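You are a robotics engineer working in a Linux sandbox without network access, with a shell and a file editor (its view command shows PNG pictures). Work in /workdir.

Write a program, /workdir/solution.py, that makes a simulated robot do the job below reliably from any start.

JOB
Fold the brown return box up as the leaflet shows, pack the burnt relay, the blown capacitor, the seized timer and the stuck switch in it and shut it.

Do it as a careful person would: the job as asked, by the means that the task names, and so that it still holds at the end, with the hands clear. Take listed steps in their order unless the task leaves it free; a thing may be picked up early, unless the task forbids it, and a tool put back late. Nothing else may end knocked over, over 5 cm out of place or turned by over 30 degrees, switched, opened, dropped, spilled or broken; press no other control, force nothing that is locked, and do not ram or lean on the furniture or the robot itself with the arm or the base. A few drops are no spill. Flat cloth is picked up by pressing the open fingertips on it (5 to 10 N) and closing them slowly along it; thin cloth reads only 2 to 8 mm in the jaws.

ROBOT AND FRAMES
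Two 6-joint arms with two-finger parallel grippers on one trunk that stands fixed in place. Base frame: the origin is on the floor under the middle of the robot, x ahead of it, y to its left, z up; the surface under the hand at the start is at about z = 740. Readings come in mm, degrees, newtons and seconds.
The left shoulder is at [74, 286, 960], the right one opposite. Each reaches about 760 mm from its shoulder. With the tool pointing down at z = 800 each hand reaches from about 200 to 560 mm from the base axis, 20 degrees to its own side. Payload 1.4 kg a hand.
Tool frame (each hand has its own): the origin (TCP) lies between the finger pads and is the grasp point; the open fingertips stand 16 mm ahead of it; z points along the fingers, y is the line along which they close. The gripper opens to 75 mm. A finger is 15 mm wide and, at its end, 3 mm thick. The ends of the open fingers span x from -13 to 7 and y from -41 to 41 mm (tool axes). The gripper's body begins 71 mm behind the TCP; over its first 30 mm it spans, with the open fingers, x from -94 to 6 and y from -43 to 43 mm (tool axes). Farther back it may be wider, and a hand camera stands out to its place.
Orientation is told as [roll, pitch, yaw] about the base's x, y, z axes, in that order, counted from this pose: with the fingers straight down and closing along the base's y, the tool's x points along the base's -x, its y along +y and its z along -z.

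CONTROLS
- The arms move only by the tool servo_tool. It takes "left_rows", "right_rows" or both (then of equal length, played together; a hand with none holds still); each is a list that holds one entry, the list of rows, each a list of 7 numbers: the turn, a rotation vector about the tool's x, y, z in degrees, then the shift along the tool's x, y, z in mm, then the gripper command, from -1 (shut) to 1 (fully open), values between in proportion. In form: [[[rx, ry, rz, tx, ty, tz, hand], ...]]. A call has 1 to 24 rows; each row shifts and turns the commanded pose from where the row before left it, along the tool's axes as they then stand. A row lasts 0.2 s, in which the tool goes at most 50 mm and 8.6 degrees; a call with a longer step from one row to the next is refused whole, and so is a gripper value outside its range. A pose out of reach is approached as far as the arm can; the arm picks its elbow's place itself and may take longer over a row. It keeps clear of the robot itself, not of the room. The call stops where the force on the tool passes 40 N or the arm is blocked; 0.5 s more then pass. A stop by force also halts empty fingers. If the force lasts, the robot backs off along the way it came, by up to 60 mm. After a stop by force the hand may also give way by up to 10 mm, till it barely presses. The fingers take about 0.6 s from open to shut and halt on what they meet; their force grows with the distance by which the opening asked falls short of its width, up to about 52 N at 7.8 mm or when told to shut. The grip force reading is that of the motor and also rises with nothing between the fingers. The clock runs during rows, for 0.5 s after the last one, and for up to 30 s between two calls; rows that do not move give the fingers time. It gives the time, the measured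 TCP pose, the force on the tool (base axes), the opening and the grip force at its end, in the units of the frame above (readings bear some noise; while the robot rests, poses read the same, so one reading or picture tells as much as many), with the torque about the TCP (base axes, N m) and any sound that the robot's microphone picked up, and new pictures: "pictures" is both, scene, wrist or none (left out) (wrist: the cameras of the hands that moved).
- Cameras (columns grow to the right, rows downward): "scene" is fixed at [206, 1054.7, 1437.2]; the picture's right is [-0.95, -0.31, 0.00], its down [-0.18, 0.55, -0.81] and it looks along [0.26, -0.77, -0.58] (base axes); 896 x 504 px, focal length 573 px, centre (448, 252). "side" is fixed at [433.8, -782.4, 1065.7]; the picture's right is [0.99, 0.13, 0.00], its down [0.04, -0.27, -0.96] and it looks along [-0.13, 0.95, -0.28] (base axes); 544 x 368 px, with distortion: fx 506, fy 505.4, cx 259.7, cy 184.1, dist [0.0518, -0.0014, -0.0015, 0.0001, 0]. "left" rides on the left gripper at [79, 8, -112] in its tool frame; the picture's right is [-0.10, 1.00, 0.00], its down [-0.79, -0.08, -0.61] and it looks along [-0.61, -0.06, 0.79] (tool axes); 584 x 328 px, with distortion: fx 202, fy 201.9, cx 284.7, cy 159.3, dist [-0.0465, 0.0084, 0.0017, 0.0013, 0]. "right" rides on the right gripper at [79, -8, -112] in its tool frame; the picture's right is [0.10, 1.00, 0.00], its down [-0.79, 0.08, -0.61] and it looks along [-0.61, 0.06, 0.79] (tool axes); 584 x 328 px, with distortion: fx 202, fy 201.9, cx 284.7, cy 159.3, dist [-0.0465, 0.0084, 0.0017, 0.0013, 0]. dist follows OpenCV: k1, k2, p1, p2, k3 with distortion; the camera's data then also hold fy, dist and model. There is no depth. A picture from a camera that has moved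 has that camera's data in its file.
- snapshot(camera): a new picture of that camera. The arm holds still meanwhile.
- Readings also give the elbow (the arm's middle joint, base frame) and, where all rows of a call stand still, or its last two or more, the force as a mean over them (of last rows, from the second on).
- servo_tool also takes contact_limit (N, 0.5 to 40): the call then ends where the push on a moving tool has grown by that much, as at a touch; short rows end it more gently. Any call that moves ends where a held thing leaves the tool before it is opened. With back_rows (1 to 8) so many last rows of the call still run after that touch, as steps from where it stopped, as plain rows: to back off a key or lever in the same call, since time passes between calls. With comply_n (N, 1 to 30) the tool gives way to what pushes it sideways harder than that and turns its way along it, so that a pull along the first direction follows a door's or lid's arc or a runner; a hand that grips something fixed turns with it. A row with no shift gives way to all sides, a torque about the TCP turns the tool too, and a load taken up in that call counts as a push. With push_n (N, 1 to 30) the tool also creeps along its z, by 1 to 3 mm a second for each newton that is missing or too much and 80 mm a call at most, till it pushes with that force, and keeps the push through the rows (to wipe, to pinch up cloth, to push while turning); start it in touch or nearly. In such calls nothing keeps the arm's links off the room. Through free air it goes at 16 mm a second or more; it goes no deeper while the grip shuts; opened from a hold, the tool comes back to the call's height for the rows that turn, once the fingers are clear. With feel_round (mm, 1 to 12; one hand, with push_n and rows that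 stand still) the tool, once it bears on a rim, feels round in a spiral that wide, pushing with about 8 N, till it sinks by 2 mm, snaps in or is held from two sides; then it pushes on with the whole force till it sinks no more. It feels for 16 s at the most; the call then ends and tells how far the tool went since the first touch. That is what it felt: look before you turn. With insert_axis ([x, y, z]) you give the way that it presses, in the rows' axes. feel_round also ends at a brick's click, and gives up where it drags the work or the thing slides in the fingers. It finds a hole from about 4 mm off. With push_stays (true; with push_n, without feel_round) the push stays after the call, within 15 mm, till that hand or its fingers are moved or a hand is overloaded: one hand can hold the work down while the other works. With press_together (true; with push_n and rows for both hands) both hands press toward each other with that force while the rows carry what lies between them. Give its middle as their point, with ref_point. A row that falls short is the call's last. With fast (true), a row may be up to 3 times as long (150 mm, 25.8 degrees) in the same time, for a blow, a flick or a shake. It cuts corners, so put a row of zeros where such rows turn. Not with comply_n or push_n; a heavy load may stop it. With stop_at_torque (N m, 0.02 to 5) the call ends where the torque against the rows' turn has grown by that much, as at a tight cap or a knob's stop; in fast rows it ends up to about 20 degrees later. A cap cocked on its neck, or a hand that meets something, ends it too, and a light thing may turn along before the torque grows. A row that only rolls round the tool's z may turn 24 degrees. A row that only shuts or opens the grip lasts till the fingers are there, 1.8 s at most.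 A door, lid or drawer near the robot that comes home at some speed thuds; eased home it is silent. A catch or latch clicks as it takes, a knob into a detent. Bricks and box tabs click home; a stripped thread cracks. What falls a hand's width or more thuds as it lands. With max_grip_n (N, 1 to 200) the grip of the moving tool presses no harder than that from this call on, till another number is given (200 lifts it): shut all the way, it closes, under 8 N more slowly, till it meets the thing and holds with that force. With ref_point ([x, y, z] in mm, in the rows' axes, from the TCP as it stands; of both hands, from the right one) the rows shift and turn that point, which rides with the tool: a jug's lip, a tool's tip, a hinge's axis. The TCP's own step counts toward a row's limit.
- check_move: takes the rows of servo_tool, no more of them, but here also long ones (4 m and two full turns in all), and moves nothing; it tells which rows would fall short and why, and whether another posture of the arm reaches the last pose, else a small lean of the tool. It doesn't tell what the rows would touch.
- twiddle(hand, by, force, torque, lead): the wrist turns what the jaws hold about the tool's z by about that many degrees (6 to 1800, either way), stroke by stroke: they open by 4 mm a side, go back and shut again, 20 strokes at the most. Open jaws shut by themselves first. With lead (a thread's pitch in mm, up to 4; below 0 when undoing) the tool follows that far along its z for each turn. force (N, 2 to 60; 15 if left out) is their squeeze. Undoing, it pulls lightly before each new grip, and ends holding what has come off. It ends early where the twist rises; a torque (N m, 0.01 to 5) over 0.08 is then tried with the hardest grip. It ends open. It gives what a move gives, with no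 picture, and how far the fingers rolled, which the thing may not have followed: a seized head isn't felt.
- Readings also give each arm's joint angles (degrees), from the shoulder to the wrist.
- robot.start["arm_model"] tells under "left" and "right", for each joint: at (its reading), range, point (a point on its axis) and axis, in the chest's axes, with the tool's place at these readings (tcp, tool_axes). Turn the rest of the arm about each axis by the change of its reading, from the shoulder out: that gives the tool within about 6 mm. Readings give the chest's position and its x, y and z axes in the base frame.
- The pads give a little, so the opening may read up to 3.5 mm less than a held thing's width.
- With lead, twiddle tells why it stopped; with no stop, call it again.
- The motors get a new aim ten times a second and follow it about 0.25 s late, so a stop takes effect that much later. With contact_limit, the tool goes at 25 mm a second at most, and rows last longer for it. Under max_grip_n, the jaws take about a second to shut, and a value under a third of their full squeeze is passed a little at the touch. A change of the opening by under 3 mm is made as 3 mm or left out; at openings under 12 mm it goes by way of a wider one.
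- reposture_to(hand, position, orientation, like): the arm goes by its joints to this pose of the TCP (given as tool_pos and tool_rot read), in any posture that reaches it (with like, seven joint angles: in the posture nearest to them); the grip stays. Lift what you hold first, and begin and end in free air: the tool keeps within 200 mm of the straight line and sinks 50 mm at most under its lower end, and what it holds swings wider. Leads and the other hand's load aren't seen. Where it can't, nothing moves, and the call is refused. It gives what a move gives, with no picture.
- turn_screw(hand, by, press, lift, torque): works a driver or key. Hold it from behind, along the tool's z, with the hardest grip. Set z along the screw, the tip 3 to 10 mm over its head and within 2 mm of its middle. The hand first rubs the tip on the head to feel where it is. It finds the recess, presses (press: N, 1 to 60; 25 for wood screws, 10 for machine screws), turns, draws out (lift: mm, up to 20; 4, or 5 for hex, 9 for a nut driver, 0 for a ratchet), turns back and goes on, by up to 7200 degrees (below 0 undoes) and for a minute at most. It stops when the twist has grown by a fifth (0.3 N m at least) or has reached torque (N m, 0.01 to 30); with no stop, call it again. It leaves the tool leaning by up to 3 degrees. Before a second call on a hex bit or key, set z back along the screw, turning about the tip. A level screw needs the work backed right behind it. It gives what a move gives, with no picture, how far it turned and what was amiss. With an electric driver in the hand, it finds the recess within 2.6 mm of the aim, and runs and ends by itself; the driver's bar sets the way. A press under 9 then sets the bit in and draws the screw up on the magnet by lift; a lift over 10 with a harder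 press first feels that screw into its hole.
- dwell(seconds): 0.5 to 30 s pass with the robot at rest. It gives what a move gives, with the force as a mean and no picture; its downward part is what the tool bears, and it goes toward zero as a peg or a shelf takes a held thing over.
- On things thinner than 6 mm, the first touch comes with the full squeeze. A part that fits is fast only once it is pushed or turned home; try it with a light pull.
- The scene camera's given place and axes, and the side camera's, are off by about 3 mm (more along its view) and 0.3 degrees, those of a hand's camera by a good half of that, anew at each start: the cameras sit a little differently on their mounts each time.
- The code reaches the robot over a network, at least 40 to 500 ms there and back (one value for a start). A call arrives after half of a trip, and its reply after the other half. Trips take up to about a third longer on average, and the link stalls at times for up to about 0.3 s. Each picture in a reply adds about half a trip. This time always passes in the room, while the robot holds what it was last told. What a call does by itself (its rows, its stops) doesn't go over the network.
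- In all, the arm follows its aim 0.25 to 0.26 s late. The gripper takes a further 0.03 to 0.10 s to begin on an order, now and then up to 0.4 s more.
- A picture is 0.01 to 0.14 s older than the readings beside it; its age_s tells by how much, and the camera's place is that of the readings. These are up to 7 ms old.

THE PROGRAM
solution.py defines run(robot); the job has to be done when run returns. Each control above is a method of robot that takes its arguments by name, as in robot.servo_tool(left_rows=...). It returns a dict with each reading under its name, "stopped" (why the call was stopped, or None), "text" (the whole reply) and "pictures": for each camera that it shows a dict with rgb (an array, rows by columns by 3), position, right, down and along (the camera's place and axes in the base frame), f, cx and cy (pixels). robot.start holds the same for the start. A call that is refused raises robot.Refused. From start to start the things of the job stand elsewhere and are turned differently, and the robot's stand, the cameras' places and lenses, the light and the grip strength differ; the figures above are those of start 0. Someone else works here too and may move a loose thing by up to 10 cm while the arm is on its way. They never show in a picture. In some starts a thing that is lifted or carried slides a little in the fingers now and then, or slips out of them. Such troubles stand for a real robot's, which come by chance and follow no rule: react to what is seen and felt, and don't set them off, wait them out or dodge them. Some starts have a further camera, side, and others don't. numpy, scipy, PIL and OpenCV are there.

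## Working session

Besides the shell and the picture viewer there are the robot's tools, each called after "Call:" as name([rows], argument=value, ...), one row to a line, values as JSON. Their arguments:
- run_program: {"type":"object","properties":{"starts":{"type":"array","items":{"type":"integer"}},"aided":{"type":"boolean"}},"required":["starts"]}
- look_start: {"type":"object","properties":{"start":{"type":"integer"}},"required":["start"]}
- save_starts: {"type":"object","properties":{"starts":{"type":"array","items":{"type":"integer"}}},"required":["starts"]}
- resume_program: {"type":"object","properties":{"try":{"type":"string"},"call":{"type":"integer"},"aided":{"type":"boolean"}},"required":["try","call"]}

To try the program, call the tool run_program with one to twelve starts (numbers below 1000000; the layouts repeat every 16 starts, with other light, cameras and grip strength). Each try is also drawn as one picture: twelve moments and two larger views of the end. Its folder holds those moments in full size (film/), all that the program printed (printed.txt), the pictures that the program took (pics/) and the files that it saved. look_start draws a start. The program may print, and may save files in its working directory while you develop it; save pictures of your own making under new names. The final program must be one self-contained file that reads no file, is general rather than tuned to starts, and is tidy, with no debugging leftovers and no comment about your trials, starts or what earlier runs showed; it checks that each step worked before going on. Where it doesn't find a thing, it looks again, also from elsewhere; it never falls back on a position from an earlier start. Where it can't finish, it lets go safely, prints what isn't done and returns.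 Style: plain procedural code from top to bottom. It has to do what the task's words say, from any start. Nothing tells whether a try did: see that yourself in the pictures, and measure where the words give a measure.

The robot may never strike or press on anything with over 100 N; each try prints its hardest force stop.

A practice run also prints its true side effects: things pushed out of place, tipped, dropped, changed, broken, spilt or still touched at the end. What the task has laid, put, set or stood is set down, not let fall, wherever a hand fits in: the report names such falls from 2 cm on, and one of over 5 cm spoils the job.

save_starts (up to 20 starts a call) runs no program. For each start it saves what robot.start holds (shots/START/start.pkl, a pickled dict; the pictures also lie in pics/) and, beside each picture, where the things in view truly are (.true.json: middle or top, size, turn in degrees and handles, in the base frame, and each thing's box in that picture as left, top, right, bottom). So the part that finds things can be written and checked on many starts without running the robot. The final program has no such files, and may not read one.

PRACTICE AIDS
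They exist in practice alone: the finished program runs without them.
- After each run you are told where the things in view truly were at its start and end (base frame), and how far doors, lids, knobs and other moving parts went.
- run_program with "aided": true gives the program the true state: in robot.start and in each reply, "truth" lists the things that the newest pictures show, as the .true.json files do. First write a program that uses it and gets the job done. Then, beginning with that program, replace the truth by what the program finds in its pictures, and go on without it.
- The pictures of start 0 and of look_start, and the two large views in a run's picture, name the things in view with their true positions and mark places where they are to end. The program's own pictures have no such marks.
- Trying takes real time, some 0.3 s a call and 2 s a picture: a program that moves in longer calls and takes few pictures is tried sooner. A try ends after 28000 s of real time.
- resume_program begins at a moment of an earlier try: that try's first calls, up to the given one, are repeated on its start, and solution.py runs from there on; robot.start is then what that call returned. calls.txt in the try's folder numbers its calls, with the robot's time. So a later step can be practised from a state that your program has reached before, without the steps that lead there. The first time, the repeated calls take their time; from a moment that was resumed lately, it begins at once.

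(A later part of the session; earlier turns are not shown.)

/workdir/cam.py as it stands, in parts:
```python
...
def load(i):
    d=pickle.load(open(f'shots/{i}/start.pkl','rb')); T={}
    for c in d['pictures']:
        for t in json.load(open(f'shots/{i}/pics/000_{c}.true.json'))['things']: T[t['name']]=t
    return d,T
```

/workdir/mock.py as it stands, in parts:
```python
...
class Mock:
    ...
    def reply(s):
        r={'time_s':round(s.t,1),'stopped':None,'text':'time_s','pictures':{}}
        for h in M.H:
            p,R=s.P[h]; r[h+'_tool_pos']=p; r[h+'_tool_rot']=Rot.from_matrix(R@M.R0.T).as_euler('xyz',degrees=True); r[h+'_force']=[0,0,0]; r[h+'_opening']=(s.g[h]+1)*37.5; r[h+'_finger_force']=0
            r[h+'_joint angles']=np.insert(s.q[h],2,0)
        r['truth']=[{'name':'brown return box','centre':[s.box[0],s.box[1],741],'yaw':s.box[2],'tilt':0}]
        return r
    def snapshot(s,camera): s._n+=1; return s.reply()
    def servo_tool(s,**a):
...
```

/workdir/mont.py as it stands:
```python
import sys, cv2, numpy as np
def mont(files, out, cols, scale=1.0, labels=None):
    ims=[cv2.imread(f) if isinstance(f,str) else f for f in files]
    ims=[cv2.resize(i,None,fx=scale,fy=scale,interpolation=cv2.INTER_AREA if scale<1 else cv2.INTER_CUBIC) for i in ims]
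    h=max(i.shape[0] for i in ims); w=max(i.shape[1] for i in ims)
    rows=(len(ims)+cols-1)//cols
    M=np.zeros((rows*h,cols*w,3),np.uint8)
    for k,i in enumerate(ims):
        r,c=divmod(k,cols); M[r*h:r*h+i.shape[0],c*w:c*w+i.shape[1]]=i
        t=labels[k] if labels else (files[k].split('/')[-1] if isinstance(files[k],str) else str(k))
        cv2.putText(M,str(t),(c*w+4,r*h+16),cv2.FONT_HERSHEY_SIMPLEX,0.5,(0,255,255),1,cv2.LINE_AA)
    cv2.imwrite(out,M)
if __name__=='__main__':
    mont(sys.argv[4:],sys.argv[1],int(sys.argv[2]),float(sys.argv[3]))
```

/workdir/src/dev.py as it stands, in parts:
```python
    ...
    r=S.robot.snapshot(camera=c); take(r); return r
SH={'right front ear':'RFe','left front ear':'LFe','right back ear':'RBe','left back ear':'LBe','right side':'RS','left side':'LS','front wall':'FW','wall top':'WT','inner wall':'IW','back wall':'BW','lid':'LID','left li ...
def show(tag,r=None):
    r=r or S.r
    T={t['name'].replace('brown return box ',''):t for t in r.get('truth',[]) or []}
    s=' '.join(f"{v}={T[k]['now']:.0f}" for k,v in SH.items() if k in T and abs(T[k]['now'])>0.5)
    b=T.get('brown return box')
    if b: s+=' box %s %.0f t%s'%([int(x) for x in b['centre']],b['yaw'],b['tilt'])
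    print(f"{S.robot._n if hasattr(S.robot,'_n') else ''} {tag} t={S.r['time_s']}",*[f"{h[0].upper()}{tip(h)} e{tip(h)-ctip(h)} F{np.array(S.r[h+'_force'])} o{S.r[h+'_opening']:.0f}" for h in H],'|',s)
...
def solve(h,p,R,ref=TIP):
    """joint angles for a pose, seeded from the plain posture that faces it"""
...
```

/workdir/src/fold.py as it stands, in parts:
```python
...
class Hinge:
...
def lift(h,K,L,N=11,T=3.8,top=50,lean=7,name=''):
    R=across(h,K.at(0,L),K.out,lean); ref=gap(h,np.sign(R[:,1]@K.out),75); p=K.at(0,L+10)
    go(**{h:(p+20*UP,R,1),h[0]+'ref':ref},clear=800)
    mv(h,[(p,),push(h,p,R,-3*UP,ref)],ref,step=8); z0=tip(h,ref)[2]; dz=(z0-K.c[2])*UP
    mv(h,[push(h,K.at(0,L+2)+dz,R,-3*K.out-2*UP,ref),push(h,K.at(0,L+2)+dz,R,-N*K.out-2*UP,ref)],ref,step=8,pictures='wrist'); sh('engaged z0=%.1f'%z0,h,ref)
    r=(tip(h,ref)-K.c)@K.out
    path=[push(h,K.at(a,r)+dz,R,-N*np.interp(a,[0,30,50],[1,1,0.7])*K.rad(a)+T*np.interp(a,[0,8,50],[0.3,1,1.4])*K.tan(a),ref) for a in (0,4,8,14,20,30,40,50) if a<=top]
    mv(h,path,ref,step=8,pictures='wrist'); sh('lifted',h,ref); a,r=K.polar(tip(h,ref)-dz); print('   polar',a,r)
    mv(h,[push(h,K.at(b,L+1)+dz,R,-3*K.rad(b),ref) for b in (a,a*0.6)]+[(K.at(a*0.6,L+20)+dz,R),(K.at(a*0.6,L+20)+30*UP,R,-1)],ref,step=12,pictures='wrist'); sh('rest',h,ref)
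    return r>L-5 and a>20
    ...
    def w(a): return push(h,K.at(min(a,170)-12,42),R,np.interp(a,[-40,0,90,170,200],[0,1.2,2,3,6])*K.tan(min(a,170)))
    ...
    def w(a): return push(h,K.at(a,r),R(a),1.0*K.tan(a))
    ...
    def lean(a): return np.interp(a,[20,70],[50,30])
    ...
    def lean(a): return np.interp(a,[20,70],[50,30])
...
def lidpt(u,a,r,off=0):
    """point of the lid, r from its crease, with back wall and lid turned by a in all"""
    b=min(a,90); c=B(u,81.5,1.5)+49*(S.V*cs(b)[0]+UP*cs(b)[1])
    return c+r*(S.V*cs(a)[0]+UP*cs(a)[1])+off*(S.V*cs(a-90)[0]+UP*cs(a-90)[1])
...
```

View /workdir/v/a.png

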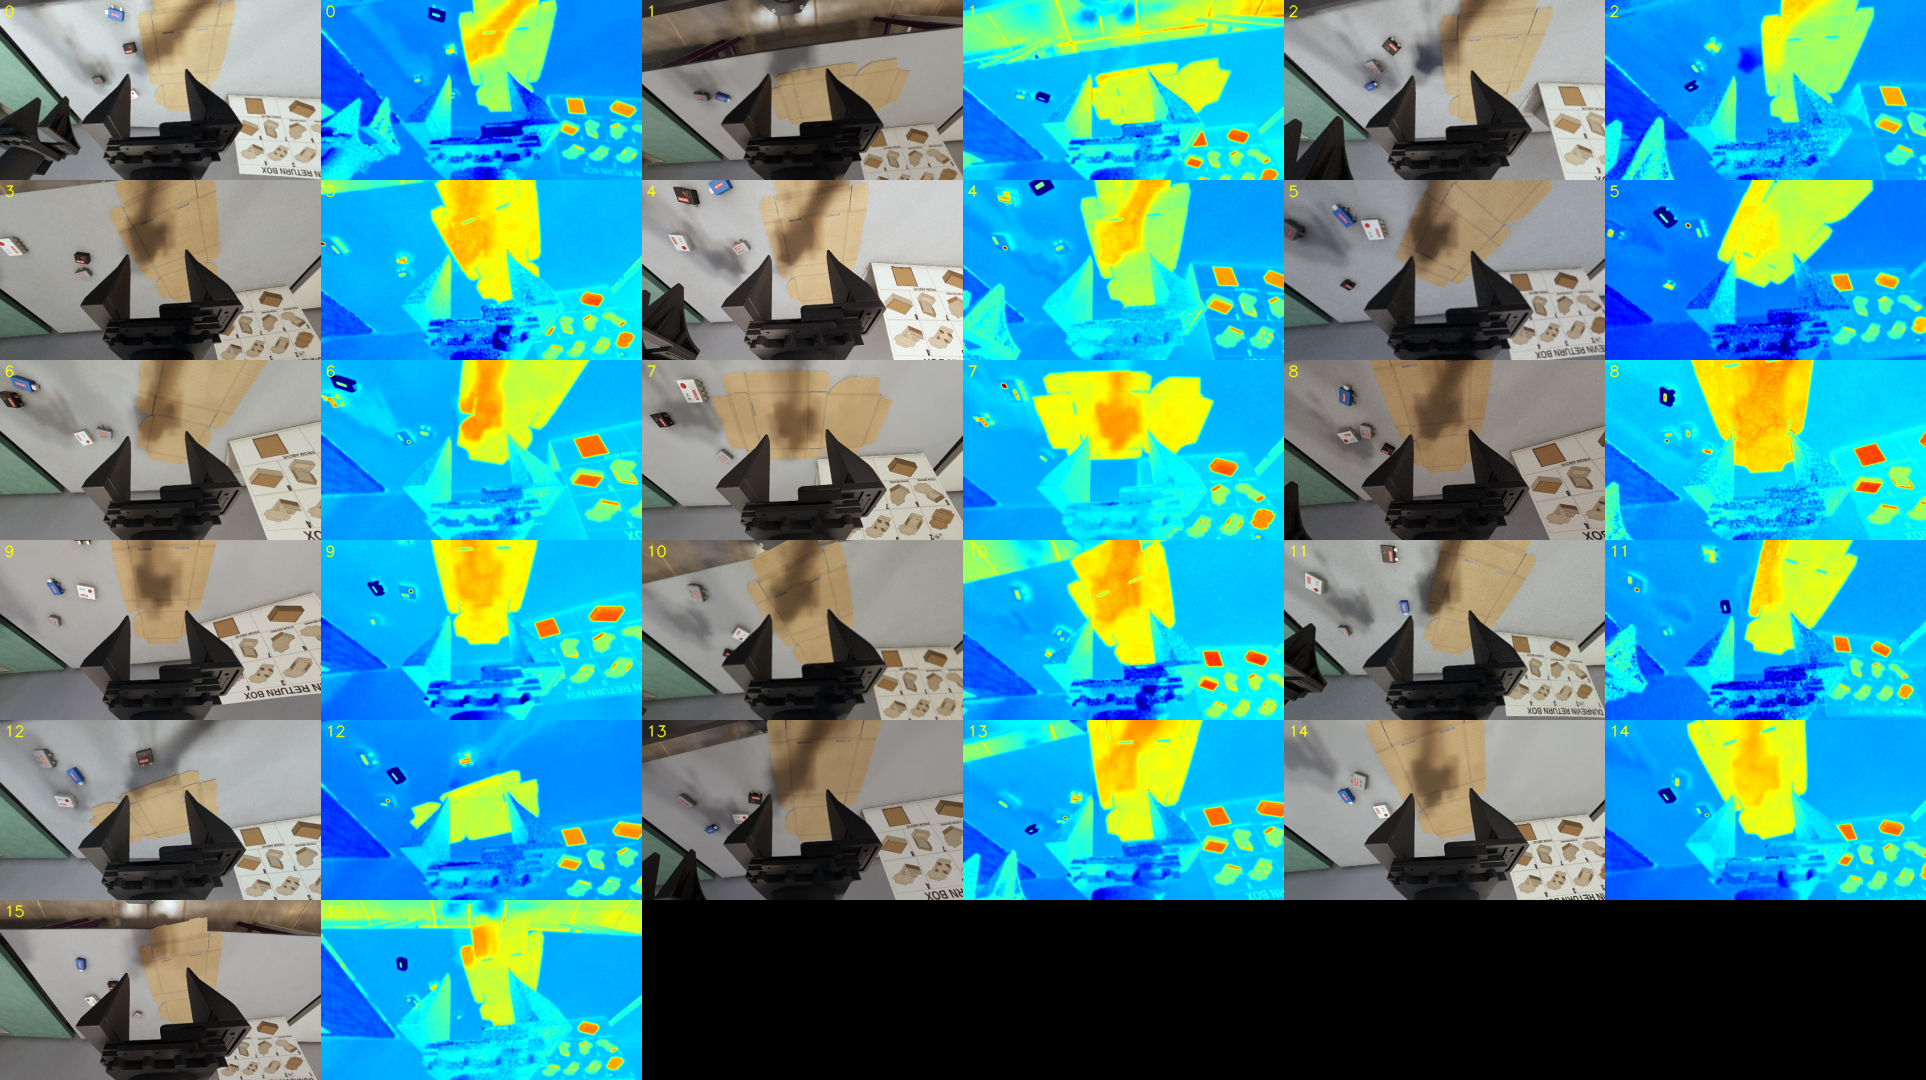

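```bash
mkdir -p /workdir/p && cd /workdir && cat > p/a_arm.py <<'E'
"""Folds the return box as its leaflet shows, packs the four failed parts and shuts it.

Lengths are in mm, angles in degrees, forces in N. Points of the box are told as (u, v, z):
u across it to the right, v from the middle of its floor toward the lid, z up from the table.
"""
from types import SimpleNamespace

import cv2
import numpy as np
from scipy.spatial.transform import Rotation

TABLE = 740.0
UP = np.array([0.0, 0.0, 1.0])
HANDS = ('left', 'right')
SIGN = {'left': -1, 'right': 1}
OTHER = {'left': 'right', 'right': 'left'}
DOWN = np.diag([-1.0, 1.0, -1.0])       # tool axes with the fingers straight down
TIP = np.array([0.0, 0.0, 16.0])        # the shut fingertips, in tool axes
STIFFNESS = np.array([80, 80, 80, 10, 10, 10.0])        # of the joints, N m per radian
LIMITS = np.array([[-148, 173], [-88, 118], [2, 175], [-88, 88], [2, 178], [-118, 118.0]])
EASY = LIMITS + np.array([[6, -6], [6, -6], [40, -8], [4, -4], [6, -6], [5, -5]])

S = SimpleNamespace()       # all that the program knows at the moment


class Trouble(Exception):
    """A step that could not be done."""


# ---------------------------------------------------------------- geometry

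def unit(v):
    v = np.asarray(v, float)
    return v / np.linalg.norm(v, axis=-1, keepdims=True)


def cos(a):
    return np.cos(np.radians(a))


def sin(a):
    return np.sin(np.radians(a))


def heading(v):
    return np.degrees(np.arctan2(v[1], v[0]))


def way(a):
    return np.array([cos(a), sin(a), 0.0])


def wrap(a, period=360):
    return (a + period / 2) % period - period / 2


def turn(axis, a):
    return Rotation.from_rotvec(unit(axis) * np.radians(a)).as_matrix()


def upright(yaw=0, lean=0, toward=(1, 0, 0)):
    """Tool axes with the fingers down and turned by yaw, their tips then swung toward a side."""
    return turn(np.cross(toward, UP), lean) @ turn(UP, yaw) @ DOWN


def shoulder(hand):
    return np.array([60.0, -300.0 * SIGN[hand], TABLE])


def across(hand, place, line, lean=0, toward=None):
    """Tool axes with the jaws closing along a line, the tips swung against it by lean."""
    facing = heading(place - shoulder(hand))
    yaw = facing + wrap(heading(line) - 90 - facing, 180)
    return upright(yaw, lean, -line if toward is None else toward)


# ---------------------------------------------------------------- the arms

def arm_pose(hand, q):
    """TCP, tool axes, and a point and the axis of each joint, at the joint angles q."""
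    s = SIGN[hand]
    points = np.array([[60, 0, 919], [80, 0, 960], [80, 0, 1224], [325, 0, 1284], [365, 0, 1210],
                       [325, 0, 1174.7], [280.8, 0, 1043.7]]) - [0, 300 * s, 0]
    axes = np.array([[0, 0, s], [0, 1, 0], [0, 1, 0], [0, 1, 0], [-s, 0, 0], [0, 0, -s]], float)
    turns = Rotation.from_rotvec(axes * np.radians(q - [0, 0, 90, 90, 90, 0])[:, None]).as_matrix()
    R, t, at, along = np.eye(3), np.zeros(3), [], []
    for point, axis, T in zip(points, axes, turns):
        at.append(R @ point + t)
        along.append(R @ axis)
        R, t = R @ T, t + R @ (point - T @ point)
    return R @ points[6] + t, R @ DOWN, np.array(at), np.array(along)


def joints(hand):
    return np.array(S.reply[hand + '_joint angles'], float)[[0, 1, 3, 4, 5, 6]]


def converge(hand, tcp, R, q):
    """Joint angles near q for a pose, and by how much they miss it."""
    q = np.array(q, float)
    for _ in range(40):
        p, Q, at, along = arm_pose(hand, q)
        miss = np.r_[tcp - p, 200 * Rotation.from_matrix(R @ Q.T).as_rotvec()]
        if np.linalg.norm(miss) < 0.05:
            break
        J = np.vstack([np.cross(along, p - at).T, 200 * along.T])
        step = np.degrees(np.linalg.solve(J.T @ J + 50 * np.eye(6), J.T @ miss))
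        q = np.clip(q + step * min(1, 20 / np.abs(step).max()), *LIMITS.T)
    return q, np.linalg.norm(miss)


def posture(hand, place, R, ref=TIP):
    """Joint angles that put the tool's point ref at a place, and by how much they miss it."""
    facing = heading(place - shoulder(hand))
    roll = np.clip(wrap(facing - heading(R[:, 1]) + 90) * SIGN[hand], -110, 110)
    return converge(hand, place - R @ ref, R, [facing * SIGN[hand], 20, 90, 70, 90, roll])


def reaches(hand, place, R, ref=TIP):
    q, miss = posture(hand, np.asarray(place, float), R, ref)
    return miss < 0.5 and np.all(q > EASY[:, 0]) and np.all(q < EASY[:, 1])


def swing_to_reach(hand, axis, poses, ref=TIP, most=40):
    """The least turn about an axis that lets the arm reach all the poses."""
    for a in sorted(range(-most, most + 1, 5), key=abs):
        T = turn(axis, a)
        if all(reaches(hand, place, T @ R, ref) for place, R in poses):
            return T
    raise Trouble('the %s hand cannot reach its work' % hand)


def read_pose(hand):
    R = Rotation.from_euler('xyz', S.reply[hand + '_tool_rot'], degrees=True).as_matrix() @ DOWN
    return np.array(S.reply[hand + '_tool_pos'], float), R


def tip(hand, ref=TIP):
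    p, R = read_pose(hand)
    return p + R @ ref


def aim(hand, ref=TIP):
    p, R = S.command[hand]
    return p + R @ ref


def force(hand):
    return np.array(S.reply[hand + '_force'], float)


def opening(hand):
    return S.reply[hand + '_opening']


def pad(R, side, gap):
    """The end of the finger that lies toward a side, in tool axes, with the jaws open by gap."""
    return TIP + [0, np.sign(R[:, 1] @ side) * gap / 2, 0]


def to(place, R=None, gap=None, rows=0):
    """A waypoint; what is None stays as it is."""
    return place, R, gap, rows


def pressing(hand, place, R, F, ref=TIP, gap=None, rows=0):
    """The waypoint that makes the soft arm press with the force F while it rests at a place."""
    q, _ = posture(hand, place, R, ref)
    p0, Q0, at, along = arm_pose(hand, q)
    p, Q, _, _ = arm_pose(hand, q + np.degrees(np.cross(along, place - at) @ F / 1000 / STIFFNESS))
    return to(place + p + Q @ ref - p0 - Q0 @ ref, Q @ Q0.T @ R, gap, rows)


def spread(hand, path, ref, step, swing):
    """Poses of the TCP and openings, one for each row, along the waypoints of the point ref."""
    (p, R), gap = S.command[hand], S.gap[hand]
    poses = []
    for place, Q, new_gap, rows in path:
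        start = p + R @ ref
        place = start if place is None else np.asarray(place, float)
        new_gap = gap if new_gap is None else new_gap
        twist = Rotation.from_matrix(R.T @ (R if Q is None else Q)).as_rotvec()
        far, angle = np.linalg.norm(place - start), np.degrees(np.linalg.norm(twist))
        n = int(max(rows - 1, far / step - 0.01, angle / swing, (far + angle) / 48, 0)) + 1
        for k in np.arange(1, n + 1) / n:
            Rk = R @ Rotation.from_rotvec(twist * k).as_matrix()
            poses.append((start + (place - start) * k - Rk @ ref, Rk, gap + (new_gap - gap) * k))
        p, R, gap = poses[-1]
    return poses


def play(plans, **options):
    """Sends the poses of one hand or both as rows. Tells whether they all ran."""
    total = max(map(len, plans.values()))
    S.heard = ''
    for first in range(0, total, 24):
        rows = {}
        for hand, poses in plans.items():
            rows[hand + '_rows'] = [[]]
            for k in range(first, min(first + 24, total)):
                (p, R), (q, Q, gap) = S.command[hand], poses[min(k, len(poses) - 1)]
                twist = np.degrees(Rotation.from_matrix(R.T @ Q).as_rotvec())
                row = [*twist, *(R.T @ (q - p)), np.clip(gap / 37.5 - 1, -1, 1)]
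                rows[hand + '_rows'][0].append([float(x) for x in row])
                S.command[hand], S.gap[hand] = (q, Q), gap
        S.reply = S.robot.servo_tool(**rows, **options)
        S.heard += S.reply['text']
        for hand in plans:
            if S.reply['stopped'] or hand + ' hand out of reach' in S.reply['text']:
                S.command[hand] = read_pose(hand)
        if S.reply['stopped']:
            return False
    return True


def move(hand, path, ref=TIP, step=25, swing=8, **options):
    return play({hand: spread(hand, path, ref, step, swing)}, **options)


def route(hand, place, R, gap=None, ref=TIP, clear=100):
    """Waypoints up to a clear height, over by the joints, and down to a place."""
    start, Q = aim(hand, ref), S.command[hand][1]
    a, b = (p + UP * max(0, TABLE + clear - p[2]) for p in (start, np.asarray(place, float)))
    qa, _ = converge(hand, a - Q @ ref, Q, joints(hand))
    qb, miss = posture(hand, b, R, ref)
    if miss > 2:
        raise Trouble('the %s hand cannot reach its work' % hand)
    path = [to(a)] if a[2] > start[2] + 1 else []
    n = int(np.abs(qb - qa).max() / 7) + 1
    for k in range(1, n):
        p, Q, _, _ = arm_pose(hand, qa + (qb - qa) * k / n)
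        p = p + Q @ ref
        path.append(to([p[0], p[1], np.clip(p[2], min(a[2], b[2]), max(a[2], b[2]) + 30)], Q))
    return path + [to(b, R, gap)] + ([to(place)] if b[2] > place[2] + 1 else [])


def go(hand, place, R, gap=None, ref=TIP, clear=100):
    """Takes a hand through free air to a place."""
    for _ in range(2):
        if move(hand, route(hand, place, R, gap, ref, clear), ref, step=40, swing=8.4):
            return
    raise Trouble('the %s hand was stopped on its way' % hand)


def go_both(left, right, clear=100):
    """Takes both hands through free air, each to its (place, axes, opening)."""
    for _ in range(2):
        if play({hand: spread(hand, route(hand, *goal, clear=clear), TIP, 40, 8.4)
                 for hand, goal in zip(HANDS, (left, right))}):
            return
    raise Trouble('the hands were stopped on their way')


def lag(hand, ref=TIP):
    """How far the command is ahead of where the hand has got to."""
    return aim(hand, ref) - tip(hand, ref)
E
cat > p/b_see.py <<'E'


# ---------------------------------------------------------------- the blank

def block(u0, u1, v0, v1):
    return [(u0, v0), (u1, v0), (u1, v1), (u0, v1)]


def list_panels():
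    """Name, parent, a point of the crease, the way out from it and the outline, all as it lies flat."""
    panels = [('floor', None, (0, 0), (0, 1), block(-91.5, 91.5, -81.5, 81.5)),
              ('front wall', 'floor', (0, -81.7), (0, -1), block(-90, 90, -130.8, -81.7)),
              ('wall top', 'front wall', (0, -130.8), (0, -1), block(-88, 88, -137.4, -130.8)),
              ('inner wall', 'wall top', (0, -137.4), (0, -1), block(-87, 87, -185.5, -137.4)),
              ('back wall', 'floor', (0, 81.5), (0, 1), block(-90, 90, 81.5, 130.4)),
              ('lid', 'back wall', (0, 130.4), (0, 1), block(-86.7, 86.7, 130.4, 283.7)),
              ('flap', 'lid', (0, 283.7), (0, 1), [(-82, 283.7), (82, 283.7), (70, 324), (-70, 324)])]
    for side, s in SIGN.items():
        for name, parent, (u, v), (du, dv), outline in (
                ('side', 'floor', (91.5, 0), (1, 0), block(91.5, 140.5, -78.3, 78.3)),
                ('front ear', side + ' side', (0, -78.3), (0, -1), block(94, 139, -136.5, -78.3)),
                ('back ear', side + ' side', (0, 78.3), (0, 1), block(94, 139, 78.3, 134)),
                ('wing', 'lid', (86.7, 0), (1, 0), [(86.7, 135), (105, 144), (120, 161), (129, 186),
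                                                    (129, 260), (86.7, 276)])):
            panels.append((side + ' ' + name, parent, (s * u, v), (s * du, dv),
                           [(s * a, b) for a, b in outline[::s]]))
    return panels


def list_edges():
    """Points along all outlines with their panel and direction, and each outline as half planes."""
    owner, points, along, fences = [], [], [], np.zeros((len(PANELS), 8, 3))
    for k, panel in enumerate(PANELS):
        corners = np.c_[panel[4], np.zeros(len(panel[4]))]
        for j, (a, b) in enumerate(zip(corners, np.roll(corners, -1, 0))):
            n = max(1, round(np.linalg.norm(b - a) / 7))
            out = np.cross(unit(b - a), UP)
            fences[k, j] = out[0], out[1], -out @ a
            owner += [k] * n
            points += [a + (b - a) * (i + 0.5) / n for i in range(n)]
            along += [unit(b - a)] * n
    return np.array(owner), np.array(points), np.array(along), fences


def line_of(name):
    """A panel and all that it hangs on."""
    return [] if name is None else [name] + line_of(PANELS[NAMES.index(name)][1])


PANELS = list_panels()
NAMES = [panel[0] for panel in PANELS]
OWNER, EDGE, EDGE_WAY, FENCES = list_edges()
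HANGS_ON = np.array([[other in line_of(name) for other in NAMES] for name in NAMES])
CREASE = np.array([(*panel[2], 0) for panel in PANELS], float)
AXIS = np.cross([(*panel[3], 0) for panel in PANELS], UP)
FOLDS = 6       # a fit's figures: x, y, z of the box, the camera's turn, the box's heading, the folds


def panel_frames(fit, pivot):
    """Turn and shift that take each panel from the flat blank to where a camera sees it."""
    turns = Rotation.from_rotvec(AXIS * np.radians(fit[FOLDS:])[:, None]).as_matrix()
    error = Rotation.from_rotvec(np.radians(fit[3:6])).as_matrix()
    R, t = [error @ turn(UP, fit[FOLDS] - 90)], [pivot + error @ (fit[:3] + 1.5 * UP - pivot)]
    for k in range(1, len(PANELS)):
        j = NAMES.index(PANELS[k][1])
        R.append(R[j] @ turns[k])
        t.append(t[j] + R[j] @ (CREASE[k] - turns[k] @ CREASE[k]))
    return np.array(R), np.array(t)


def first_hits(R, t, eye, rays):
    """The nearest panel on each ray (-1 for none) and how far off it is."""
    start = np.einsum('kji,kj->ki', R, eye - t)
    local = np.einsum('kji,nj->kni', R, rays)
    far = -start[:, None, 2] / (local[..., 2] + 1e-9)
    points = start[:, None] + far[..., None] * local
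    points[..., 2] = 1
    far[((points @ FENCES.transpose(0, 2, 1)).max(2) > 0.4) | (far < 0)] = 1e6
    return np.where(far.min(0) < 1e6, far.argmin(0), -1), far.min(0)


# ---------------------------------------------------------------- pictures

def project(view, points):
    """Column and row of points; far outside the picture for those that the camera cannot see."""
    d = np.asarray(points, float) - view.position
    z = d @ view.along
    x, y = d @ view.right / np.maximum(z, 1), d @ view.down / np.maximum(z, 1)
    r2 = np.minimum(x * x + y * y, 6)
    k1, k2, p1, p2, k3 = view.dist
    g = 1 + r2 * (k1 + r2 * (k2 + r2 * k3))
    x, y = x * g + 2 * p1 * x * y + p2 * (r2 + 2 * x * x), y * g + p1 * (r2 + 2 * y * y) + 2 * p2 * x * y
    pixels = np.stack([view.f * x + view.cx - 0.5, view.fy * y + view.cy - 0.5], -1)
    return np.where((z > 1)[..., None], np.clip(pixels, -9000, 9000), -9000).astype(np.float32)


def sample(view, image, points):
    """The image's values at a grid of points; 0 outside it."""
    return cv2.remap(image, project(view, points), None, cv2.INTER_LINEAR)


def robot_hulls(hand, margin):
    """Convex clouds of points that cover a hand and its arm."""
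    p, R = read_pose(hand)
    _, _, at, _ = arm_pose(hand, joints(hand))
    half = opening(hand) / 2
    hulls = [[(x, s * (half + y), z) for x, z, thick in ((7, 17, 3), (-7, 17, 3), (9, -72, 26), (-82, -72, 26))
              for y in (0, thick)] for s in (-1, 1)]
    hulls.append([(x, y, z) for x in (-96, 4) for y in (-52, 52) for z in (-70, -101)])
    hulls = [p + np.array(hull, float) @ R.T for hull in hulls]
    balls = unit([(x, y, z) for x in (-1, 0, 1) for y in (-1, 0, 1) for z in (-1, 0, 1) if x or y or z])
    hulls = [(hull[:, None] + margin * balls).reshape(-1, 3) for hull in hulls]
    if margin > 3:
        neck, eye = p + R @ [-44, 0, -115], p + R @ [85, 0, -122]
        for a, b, radius in ((neck, at[4], 42), (neck, eye, 16), (eye, eye, 26), (at[3], at[3], 55),
                             (at[3], at[2], 45), (at[2], at[1], 50), (at[1], at[0], 60)):
            hulls.append(np.vstack([a + (radius + margin) * balls, b + (radius + margin) * balls]))
    return hulls


def table_grid(x0, x1, y0, y1, step, height=0):
    x, y = np.meshgrid(np.arange(x0, x1, step), np.arange(y0, y1, step), indexing='ij')
    return np.stack([x, y, np.full(x.shape, TABLE + height)], -1)


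def make_view(camera, picture):
    """A picture with its camera's data, and maps of what is free of the robot and what is card."""
    view = SimpleNamespace(camera=camera, **{'fy': picture['f'], 'dist': np.zeros(5), **picture})
    view.pivot = tip(camera) if camera in HANDS else np.array(view.position, float)
    view.free = np.ones(view.rgb.shape[:2], np.float32)
    for hand in HANDS:
        for hull in robot_hulls(hand, 2 if hand == camera else 8):
            hull = hull[(hull - view.position) @ view.along > 25]
            if len(hull) > 2:
                cv2.fillConvexPoly(view.free, cv2.convexHull(project(view, hull).astype(np.int32)), 0)
    rgb = cv2.GaussianBlur(view.rgb.astype(np.float32), (0, 0), 0.7)
    grid = table_grid(300, 720, -450, 300, 6)
    seen = sample(view, rgb, grid)[sample(view, view.free, grid) > 0.99]
    seen = seen if len(seen) > 200 else rgb.reshape(-1, 3)
    warmth = (seen[:, 0] - seen[:, 2]) / (seen[:, 0] + seen[:, 2] + 12)
    grey = seen[warmth < max(0.1, np.percentile(warmth, 10))]
    white = np.median(grey[grey.sum(1) >= np.median(grey.sum(1))], 0)
    view.colour = rgb / white
    red, blue = view.colour[..., 0], view.colour[..., 2]
    view.card = np.clip(((red - blue) / (red + blue + 0.08) - 0.03) / 0.12, 0, 1)
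    view.light = np.log(view.colour.mean(2) + 0.08)
    return view


def take_view(camera):
    S.reply = S.robot.snapshot(camera=camera)
    return make_view(camera, S.reply['pictures'][camera])


# ---------------------------------------------------------------- fitting the box to a picture

def visible_edges(view, fit):
    """The outline points that a view should show. Their normals are a pixel long and point off the card."""
    R, t = panel_frames(fit, view.pivot)
    points = np.einsum('nij,nj->ni', R[OWNER], EDGE) + t[OWNER]
    keep = np.flatnonzero(sample(view, view.free, points[None])[0] > 0.99)
    far = np.linalg.norm(points[keep] - view.position, axis=1)
    keep = keep[first_hits(R, t, view.position, unit(points[keep] - view.position))[1] > far - 6]
    points, owner = points[keep], OWNER[keep]
    rays = unit(points - view.position)
    pixel = ((points - view.position) @ view.along / view.f)[:, None]
    along = np.einsum('nij,nj->ni', R[owner], EDGE_WAY[keep])
    normal = unit(np.cross(along, rays) + 1e-9)
    a, b = (first_hits(R, t, view.position, unit(points + s * normal * (2.5 * pixel + 2) - view.position))[0]
            for s in (-1, 1))
    faces = [R[k, :, 2] * np.sign((R[k, :, 2] * rays).sum(1))[:, None] for k in (a, b)]
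    rim = (a < 0) != (b < 0)
    ridge = (a >= 0) & (b >= 0) & ((faces[0] * faces[1]).sum(1) < 0.75)
    normal[a < 0] *= -1
    points = points + normal * (1.5 * rim * np.abs((R[owner, :, 2] * normal).sum(1)))[:, None]
    use = rim | ridge
    return SimpleNamespace(points=points[use], normal=(normal * pixel)[use], along=(along * pixel)[use],
                           owner=owner[use], rim=rim[use], R=R, t=t)


def edge_strength(view, edges, reach):
    """How much each place along each normal, up to reach pixels either way, looks like its edge."""
    steps = np.arange(-reach - 2, reach + 3)[:, None]
    line = edges.points[:, None] + steps * edges.normal[:, None]
    maps = np.dstack([view.card, view.light, view.free])
    card, light, free = np.moveaxis(
        sum(sample(view, maps, line + s * edges.along[:, None]) for s in (-1.5, 0, 1.5)) / 3, 2, 0)
    rim = (card[:, :-4] + card[:, 1:-3] - card[:, 3:-1] - card[:, 4:]) / 2
    ridge = np.tanh(3.5 * np.abs(light[:, 1:-3] - light[:, 3:-1])) * np.minimum(card[:, :-4], card[:, 4:])
    strength = np.where(edges.rim[:, None], np.maximum(rim, 0), 0.8 * ridge)
    return strength * (np.minimum(free[:, :-4], free[:, 4:]) > 0.99)


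def edge_slopes(view, fit, edges):
    """By how many pixels each edge point moves along its normal for each of the fit's figures."""
    normal = edges.normal / (edges.normal ** 2).sum(1)[:, None]
    axes = np.einsum('kij,kj->ki', edges.R, np.vstack([UP, AXIS[1:]]))
    pivots = np.einsum('kij,kj->ki', edges.R, CREASE) + edges.t
    folds = (np.cross(edges.points[:, None] - pivots, normal[:, None]) * axes).sum(2) * HANGS_ON[edges.owner]
    return np.hstack([normal, np.radians(np.cross(edges.points - view.pivot, normal)), np.radians(folds)])


def refine(view, start, guess, doubt, narrowing=(1, 0.7, 0.45, 0.3, 0.2, 0.1, 0.05, 0.02)):
    """Moves a fit from start till the model's edges lie on the picture's, held back by guess and doubt."""
    fit, left = start.copy(), doubt
    for k in narrowing:
        edges = visible_edges(view, fit)
        if len(edges.rim) < 8:
            break
        J = edge_slopes(view, fit, edges)
        width = np.clip(1.3 * k * np.linalg.norm(J * doubt, axis=1), 1.5, 16)
        reach = int(2 * width.max()) + 1
        steps = np.arange(-reach, reach + 1)
        strength = edge_strength(view, edges, reach)
        liked = strength * np.exp(-0.5 * (steps / width[:, None]) ** 2)
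        near = strength ** 3 * (np.abs(steps - steps[liked.argmax(1)][:, None]) <= 2)
        offset = near @ steps / (near.sum(1) + 1e-9)
        trust = np.clip(2 * near.max(1) ** (1 / 3) - 0.4, 0, 1) * (liked.max(1) > 0.05)
        trust *= np.where(edges.rim, 1, 0.5) / (2 + width ** 2 / 4)
        change = np.zeros(len(fit))
        for scale in (1.5, 0.8, 0.5):
            weight = trust / (1 + ((offset - J @ change) / (scale * width + 0.4)) ** 2) ** 2
            A = J.T @ (weight[:, None] * J) + np.diag(doubt ** -2.0)
            change = np.linalg.solve(A, J.T @ (weight * offset) + (guess - fit) / doubt ** 2)
        fit, left = fit + change, np.sqrt(np.diag(np.linalg.inv(A)))
    return fit, left


def support(view, fit):
    """For each outline point in view: how well the picture bears it out, its panel, and whether it is a rim."""
    edges = visible_edges(view, fit)
    if len(edges.rim) < 8:
        return np.zeros(1), np.zeros(1, int), np.ones(1, bool)
    return np.clip(edge_strength(view, edges, 1).max(1) / 0.5, 0, 1), edges.owner, edges.rim
E
cat > vt.py <<'E'
import numpy as np, cv2, pickle, time
from mont import mont
def load_mod(files=('a_arm','b_see')):
    import types
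    M=types.ModuleType('M'); exec(compile(''.join(open(f'/workdir/p/{f}.py').read() for f in files),'M','exec'),M.__dict__); return M
def draw(M,view,fit,scale=2,txt=''):
    im=cv2.resize(cv2.cvtColor(view.rgb,cv2.COLOR_RGB2BGR),None,fx=scale,fy=scale,interpolation=cv2.INTER_CUBIC)
    m=cv2.resize(view.free,None,fx=scale,fy=scale)<0.5; im[m,1]=np.minimum(255,im[m,1].astype(int)+25)
    e=M.visible_edges(view,fit)
    if len(e.rim):
        s=M.edge_strength(view,e,1).max(1)
        for p,r,k in zip(M.project(view,e.points),e.rim,s):
            c=((0,255,0) if r else (255,255,0)) if k>0.3 else ((0,0,255) if r else (255,0,255))
            cv2.circle(im,tuple(np.round((p+0.5)*scale-0.5).astype(int)),1,c,-1)
    cv2.putText(im,txt,(4,im.shape[0]-8),cv2.FONT_HERSHEY_SIMPLEX,0.45,(255,255,255),1,cv2.LINE_AA)
    return im
np.set_printoptions(precision=1,suppress=True,linewidth=200)
E
cat > t1.py <<'E'
from vt import *; from cam import load
M=load_mod(); ims=[]
for i in range(16):
    d,T=load(i); M.S.reply=d; b=T['brown return box']
    for c in ('left','right','scene'):
        t=time.time(); v=M.make_view(c,d['pictures'][c]); g=np.zeros(21); g[:3]=*b['centre'][:2],740; g[6]=b['yaw']+90
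        doubt=np.r_[8,8,4,3,3,3,0.1,[0.1]*14] if c!='scene' else np.r_[10,10,1,.01,.01,.01,2,[0.1]*14]
        f,l=M.refine(v,g,g,doubt); s,o,r=M.support(v,f)
        print(i,c,(f-g)[:7],l[:7],'n',len(s),'%.2f'%s.mean(),'%.2fs'%(time.time()-t))
        if c=='left' and i in(3,7,10,15): ims.append(draw(M,v,f,1.6))
mont(ims,'v/a.png',2)
E
python3 t1.py
```

```text
0 left [ 1.8 13.1 -1.6  4.5  2.3 -2.1 -0. ] [2.  3.4 1.9 0.7 0.3 0.2 0.1] n 156 0.91 0.08s
0 right [-1.1  0.4  0.4  1.3  1.2 -2.4 -0. ] [4.7 1.1 3.8 0.3 0.4 0.4 0.1] n 131 0.90 0.07s
0 scene [ 6.6 -7.8  1.4 -0.  -0.   0.  -0.6] [0.7 1.3 0.9 0.  0.  0.  0.2] n 233 0.93 0.10s
1 left [-4.9 -7.4  1.7 -1.7 -2.1  1.   0. ] [1.2 2.2 1.9 0.3 0.3 0.2 0.1] n 170 0.95 0.06s
1 right [-0.  -1.3 -0.3 -0.4  0.6 -0.6  0. ] [2.6 2.8 3.5 0.3 0.5 0.3 0.1] n 132 0.92 0.06s
1 scene [ 0.7 -1.7  0.7 -0.  -0.  -0.  -0.3] [0.5 0.9 0.8 0.  0.  0.  0.1] n 235 0.94 0.11s
2 left [2.  8.3 1.4 1.8 1.5 2.6 0. ] [1.6 1.7 2.4 0.5 0.3 0.2 0.1] n 156 0.93 0.07s
2 right [-4.8 -0.8  0.5  0.4  1.5  0.1 -0. ] [3.  1.2 3.7 0.4 0.3 0.3 0.1] n 106 0.86 0.07s
2 scene [ 3.3  0.1 -0.2  0.  -0.   0.   0.5] [1.  0.9 0.9 0.  0.  0.  0.2] n 223 0.80 0.11s
3 left [-3.7 -5.7  0.8 -3.1 -1.3 -1.9 -0. ] [1.8 2.7 1.1 0.6 0.3 0.2 0.1] n 153 0.92 0.07s
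3 right [-0.2  2.3  0.9  1.5  3.4 -0.4 -0. ] [7.2 7.5 3.8 0.5 0.8 0.5 0.1] n 58 0.91 0.04s
3 scene [-5.1  4.1 -0.6  0.   0.  -0.  -0.4] [0.8 0.9 0.8 0.  0.  0.  0.2] n 233 0.86 0.11s
4 left [-5.  -4.6 -0.1 -0.1 -1.9  2.   0. ] [1.2 3.  1.3 0.7 0.3 0.2 0.1] n 151 0.92 0.08s
4 right [-1.3 -1.3  1.1  1.2  2.9 -4.6 -0. ] [2.7 1.1 3.8 0.4 0.4 0.4 0.1] n 116 0.88 0.07s
4 scene [-5.2 -3.3  0.6 -0.  -0.  -0.   0.2] [0.6 0.8 0.8 0.  0.  0.  0.1] n 232 0.85 0.11s
5 left [-2.5 -4.8  2.  -3.1  0.6 -1.1 -0. ] [2.6 2.9 2.2 0.6 0.6 0.3 0.1] n 128 0.94 0.07s
5 right [-2.4 11.4  2.4  3.1 -3.2  3.9 -0. ] [4.4 2.8 3.6 0.3 0.5 0.4 0.1] n 115 0.86 0.07s
5 scene [ 3.8  3.9  0.3 -0.  -0.   0.   0.6] [0.6 0.8 0.9 0.  0.  0.  0.1] n 232 0.87 0.10s
6 left [ 5.   5.7 -0.3  1.8  2.9  0.9  0. ] [1.9 2.6 2.  0.6 0.4 0.2 0.1] n 125 0.95 0.05s
6 right [ 3.3  3.4  0.5 -1.4 -1.9  4.1  0. ] [4.2 1.7 3.9 0.3 0.4 0.4 0.1] n 124 0.93 0.06s
6 scene [-8.1  3.8 -1.   0.   0.  -0.   0.5] [1.4 1.2 0.9 0.  0.  0.  0.2] n 221 0.80 0.09s
7 left [ 0.7 -5.1  4.2 -1.9 -3.4 -2.4 -0. ] [1.2 1.5 0.8 0.2 0.3 0.2 0.1] n 193 0.95 0.07s
7 right [-0.5 -3.   1.3 -0.2 -0.4 -6.  -0. ] [1.5 1.2 2.3 0.2 0.4 0.2 0.1] n 192 0.94 0.08s
7 scene [  7.5 -10.8   2.1  -0.   -0.    0.   -0.2] [0.7 0.9 0.8 0.  0.  0.  0.1] n 233 0.91 0.10s
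8 left [-0.4  2.3  3.8 -0.1  2.   4.3  0. ] [5.1 3.9 1.  0.9 0.5 0.2 0.1] n 110 0.94 0.06s
8 right [-0.8  2.7  0.6  1.2 -0.1  3.1  0. ] [3.3 1.  3.7 0.4 0.4 0.3 0.1] n 115 0.94 0.06s
8 scene [-1.6  0.9 -0.1  0.   0.  -0.  -0.4] [1.1 1.2 0.9 0.  0.  0.  0.2] n 194 0.85 0.09s
9 left [ 0.8 -0.6  1.8  0.7  5.3  3.2  0. ] [3.5 4.4 1.2 0.8 0.4 0.2 0.1] n 139 0.92 0.06s
9 right [-1.9  1.5  0.7  3.2  0.8  1.1 -0. ] [5.7 6.  3.5 0.4 0.5 0.5 0.1] n 89 0.94 0.04s
9 scene [ 2.7 -6.3  1.4 -0.  -0.  -0.  -0.7] [0.9 0.7 0.9 0.  0.  0.  0.1] n 235 0.82 0.10s
10 left [-5.6  0.6  1.9 -2.6 -0.9  3.   0. ] [1.5 3.7 1.2 0.9 0.4 0.2 0.1] n 158 0.84 0.07s
10 right [-5.4  6.9  1.1  3.4 -4.2 -3.3 -0. ] [2.5 1.6 3.9 0.3 0.3 0.3 0.1] n 148 0.78 0.07s
10 scene [ 4.1 -5.   1.4 -0.  -0.   0.  -0.4] [0.9 1.2 0.9 0.  0.  0.  0.2] n 236 0.84 0.09s
11 left [-0.2 -4.1  3.7 -1.   0.2 -2.4 -0. ] [2.  2.3 2.1 0.4 0.4 0.2 0.1] n 153 0.97 0.06s
11 right [ 5.6 -0.1  0.4 -1.5 -1.1  1.9  0. ] [3.8 1.8 3.8 0.3 0.4 0.4 0.1] n 123 0.91 0.06s
11 scene [ 1.7 -1.9  0.6 -0.  -0.   0.   0.3] [0.8 0.9 0.9 0.  0.  0.  0.2] n 232 0.89 0.10s
12 left [-0.3  4.4  3.5  0.6  1.1 -3.  -0. ] [1.  3.4 2.2 0.5 0.3 0.3 0.1] n 158 0.90 0.06s
12 right [-1.2  0.8  1.8  3.2 -0.8  2.7  0. ] [2.1 2.3 2.8 0.3 0.4 0.3 0.1] n 170 0.90 0.07s
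12 scene [-9.4  3.6 -0.3  0.   0.  -0.  -0.6] [1.1 1.  1.  0.  0.  0.  0.2] n 120 0.94 0.06s
13 left [ -0.9 -12.4   1.9  -3.8  -1.4   3.5   0. ] [3.6 3.7 2.1 0.8 0.3 0.2 0.1] n 131 0.97 0.05s
13 right [ 0.7  1.   0.2  0.1 -1.5  3.9  0. ] [3.1 1.2 3.6 0.3 0.4 0.3 0.1] n 115 0.95 0.05s
13 scene [-5.2  3.1  0.2 -0.   0.  -0.  -0.3] [0.7 1.  0.9 0.  0.  0.  0.2] n 230 0.73 0.09s
14 left [-2.1 -0.3  0.2 -3.5 -1.5  0.4  0. ] [2.4 3.6 1.  0.8 0.3 0.3 0.1] n 126 0.92 0.05s
14 right [-2.7  3.2  0.7  0.7 -0.3  0.9 -0. ] [2.3 1.3 3.5 0.4 0.3 0.3 0.1] n 140 0.95 0.06s
14 scene [-5.6 -1.2 -0.   0.   0.  -0.   0.2] [0.6 0.6 0.8 0.  0.  0.  0.1] n 219 0.96 0.09s
15 left [-8.8 -5.4  0.5  1.2 -1.  -6.7 -0. ] [2.2 4.1 2.3 0.8 0.3 0.2 0.1] n 175 0.78 0.06s
15 right [-7.4  4.9  1.2 -0.6 -0.2 -0.6 -0. ] [4.5 3.6 3.5 0.2 0.3 0.3 0.1] n 180 0.93 0.07s
15 scene [10.2 -1.5  0.6 -0.  -0.   0.  -0. ] [1.2 0.9 0.9 0.  0.  0.  0.2] n 240 0.83 0.10s
```

View /workdir/v/a.png

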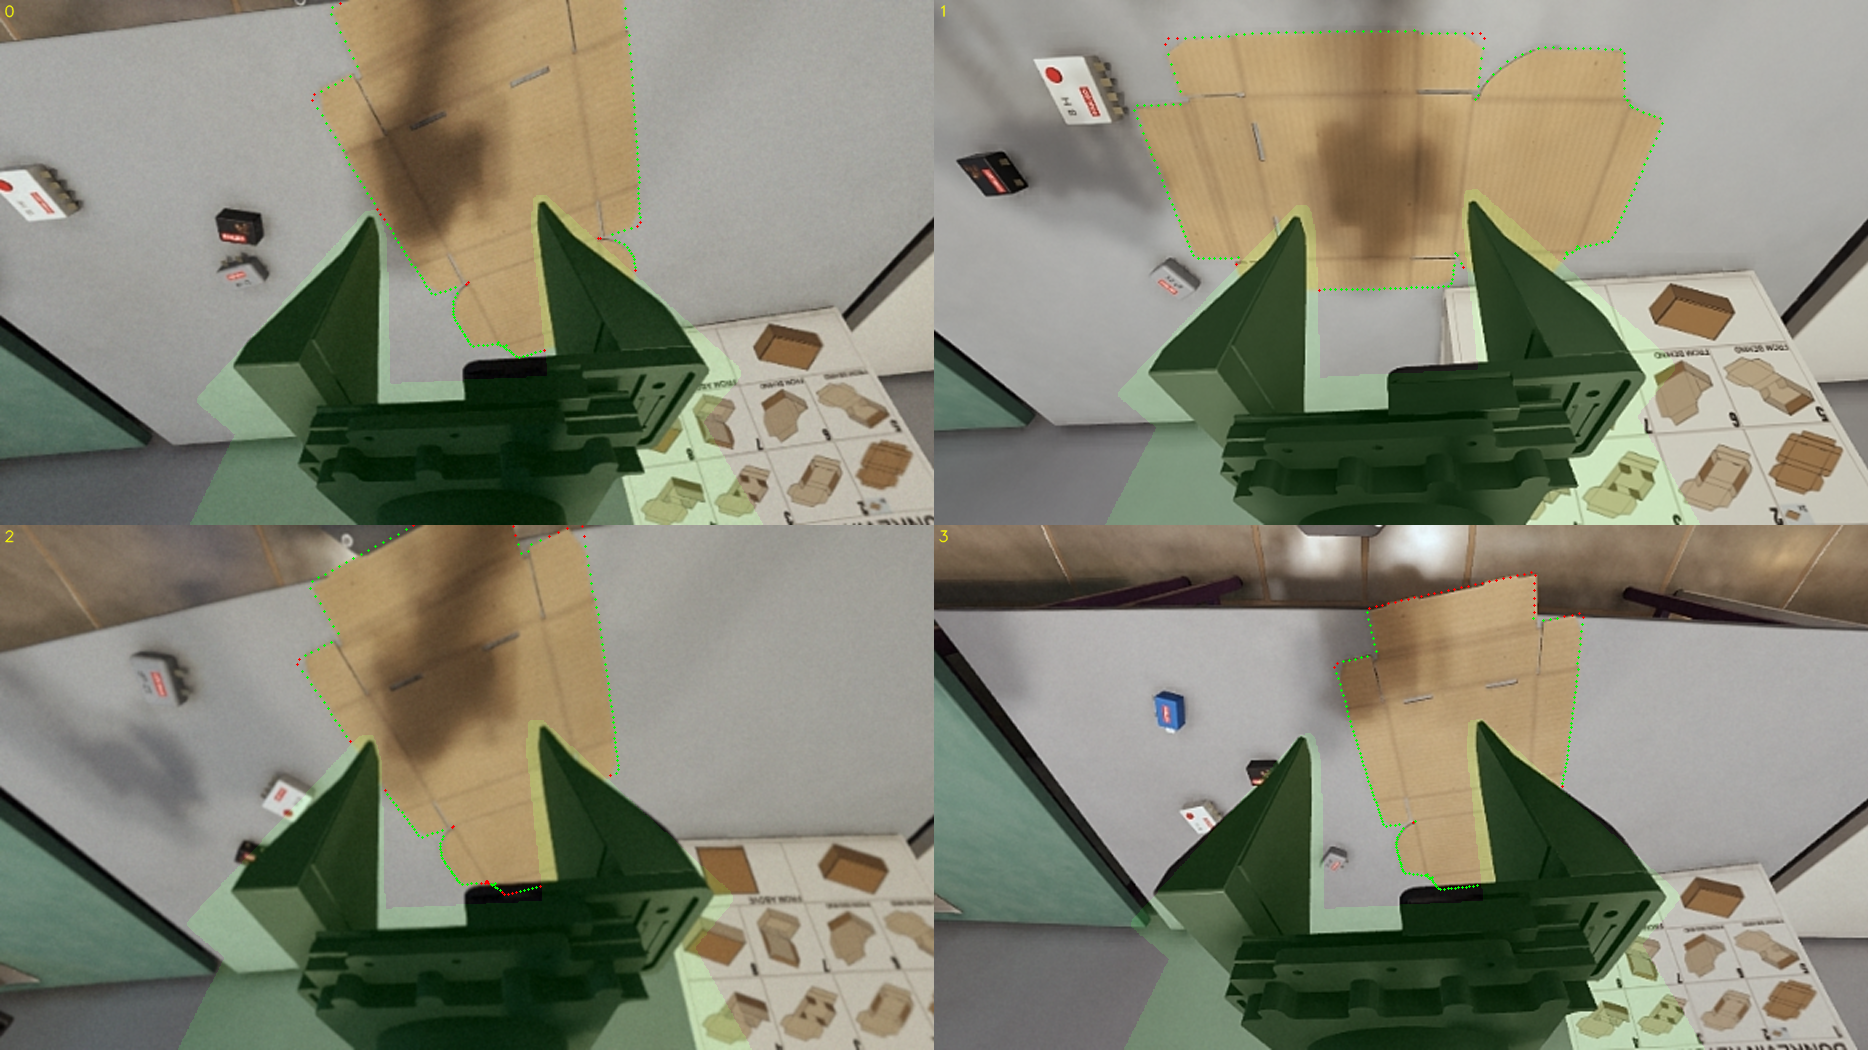

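```bash
cd /workdir; cat > t2.py <<'E'
from vt import *; from cam import load
M=load_mod(); acc=0; W=0
sc=3; u,v_=np.meshgrid(np.arange(-160,160,1/sc),np.arange(-200,340,1/sc),indexing='ij')
for i in range(16):
    d,T=load(i); M.S.reply=d; b=T['brown return box']
    for c in ('left','right'):
        v=M.make_view(c,d['pictures'][c]); g=np.zeros(21); g[:3]=*b['centre'][:2],740; g[6]=b['yaw']+90
        f,l=M.refine(v,g,g,np.r_[8,8,4,3,3,3,0.1,[0.1]*14]); R,t=M.panel_frames(f,v.pivot)
        P=np.stack([u,v_,0*u+1.0],-1)@R[0].T+t[0]
        z=(P-v.position)@v.along; w=(M.sample(v,v.free,P)>0.99)*(350/np.linalg.norm(P-v.position,axis=-1))**10
        acc=acc+M.sample(v,v.colour,P)*w[...,None]; W=W+w
im=np.clip(acc/(W[...,None]+1e-9)*190,0,255).astype(np.uint8)[...,::-1].copy()
for p in M.PANELS:
    for a in p[4]: cv2.circle(im,(int((a[1]+200)*sc),int((a[0]+160)*sc)),2,(0,0,255),-1)
for k in range(-200,340,20): cv2.putText(im,str(k),((k+200)*sc,12),0,0.35,(255,0,0)); cv2.line(im,((k+200)*sc,0),((k+200)*sc,20),(255,0,0))
for k in range(-160,160,20): cv2.putText(im,str(k),(0,(k+160)*sc),0,0.35,(255,0,0)); cv2.line(im,(0,(k+160)*sc),(30,(k+160)*sc),(255,0,0))
cv2.imwrite('v/a.png',im)
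E
python3 t2.py
```

```text
(no output)
```

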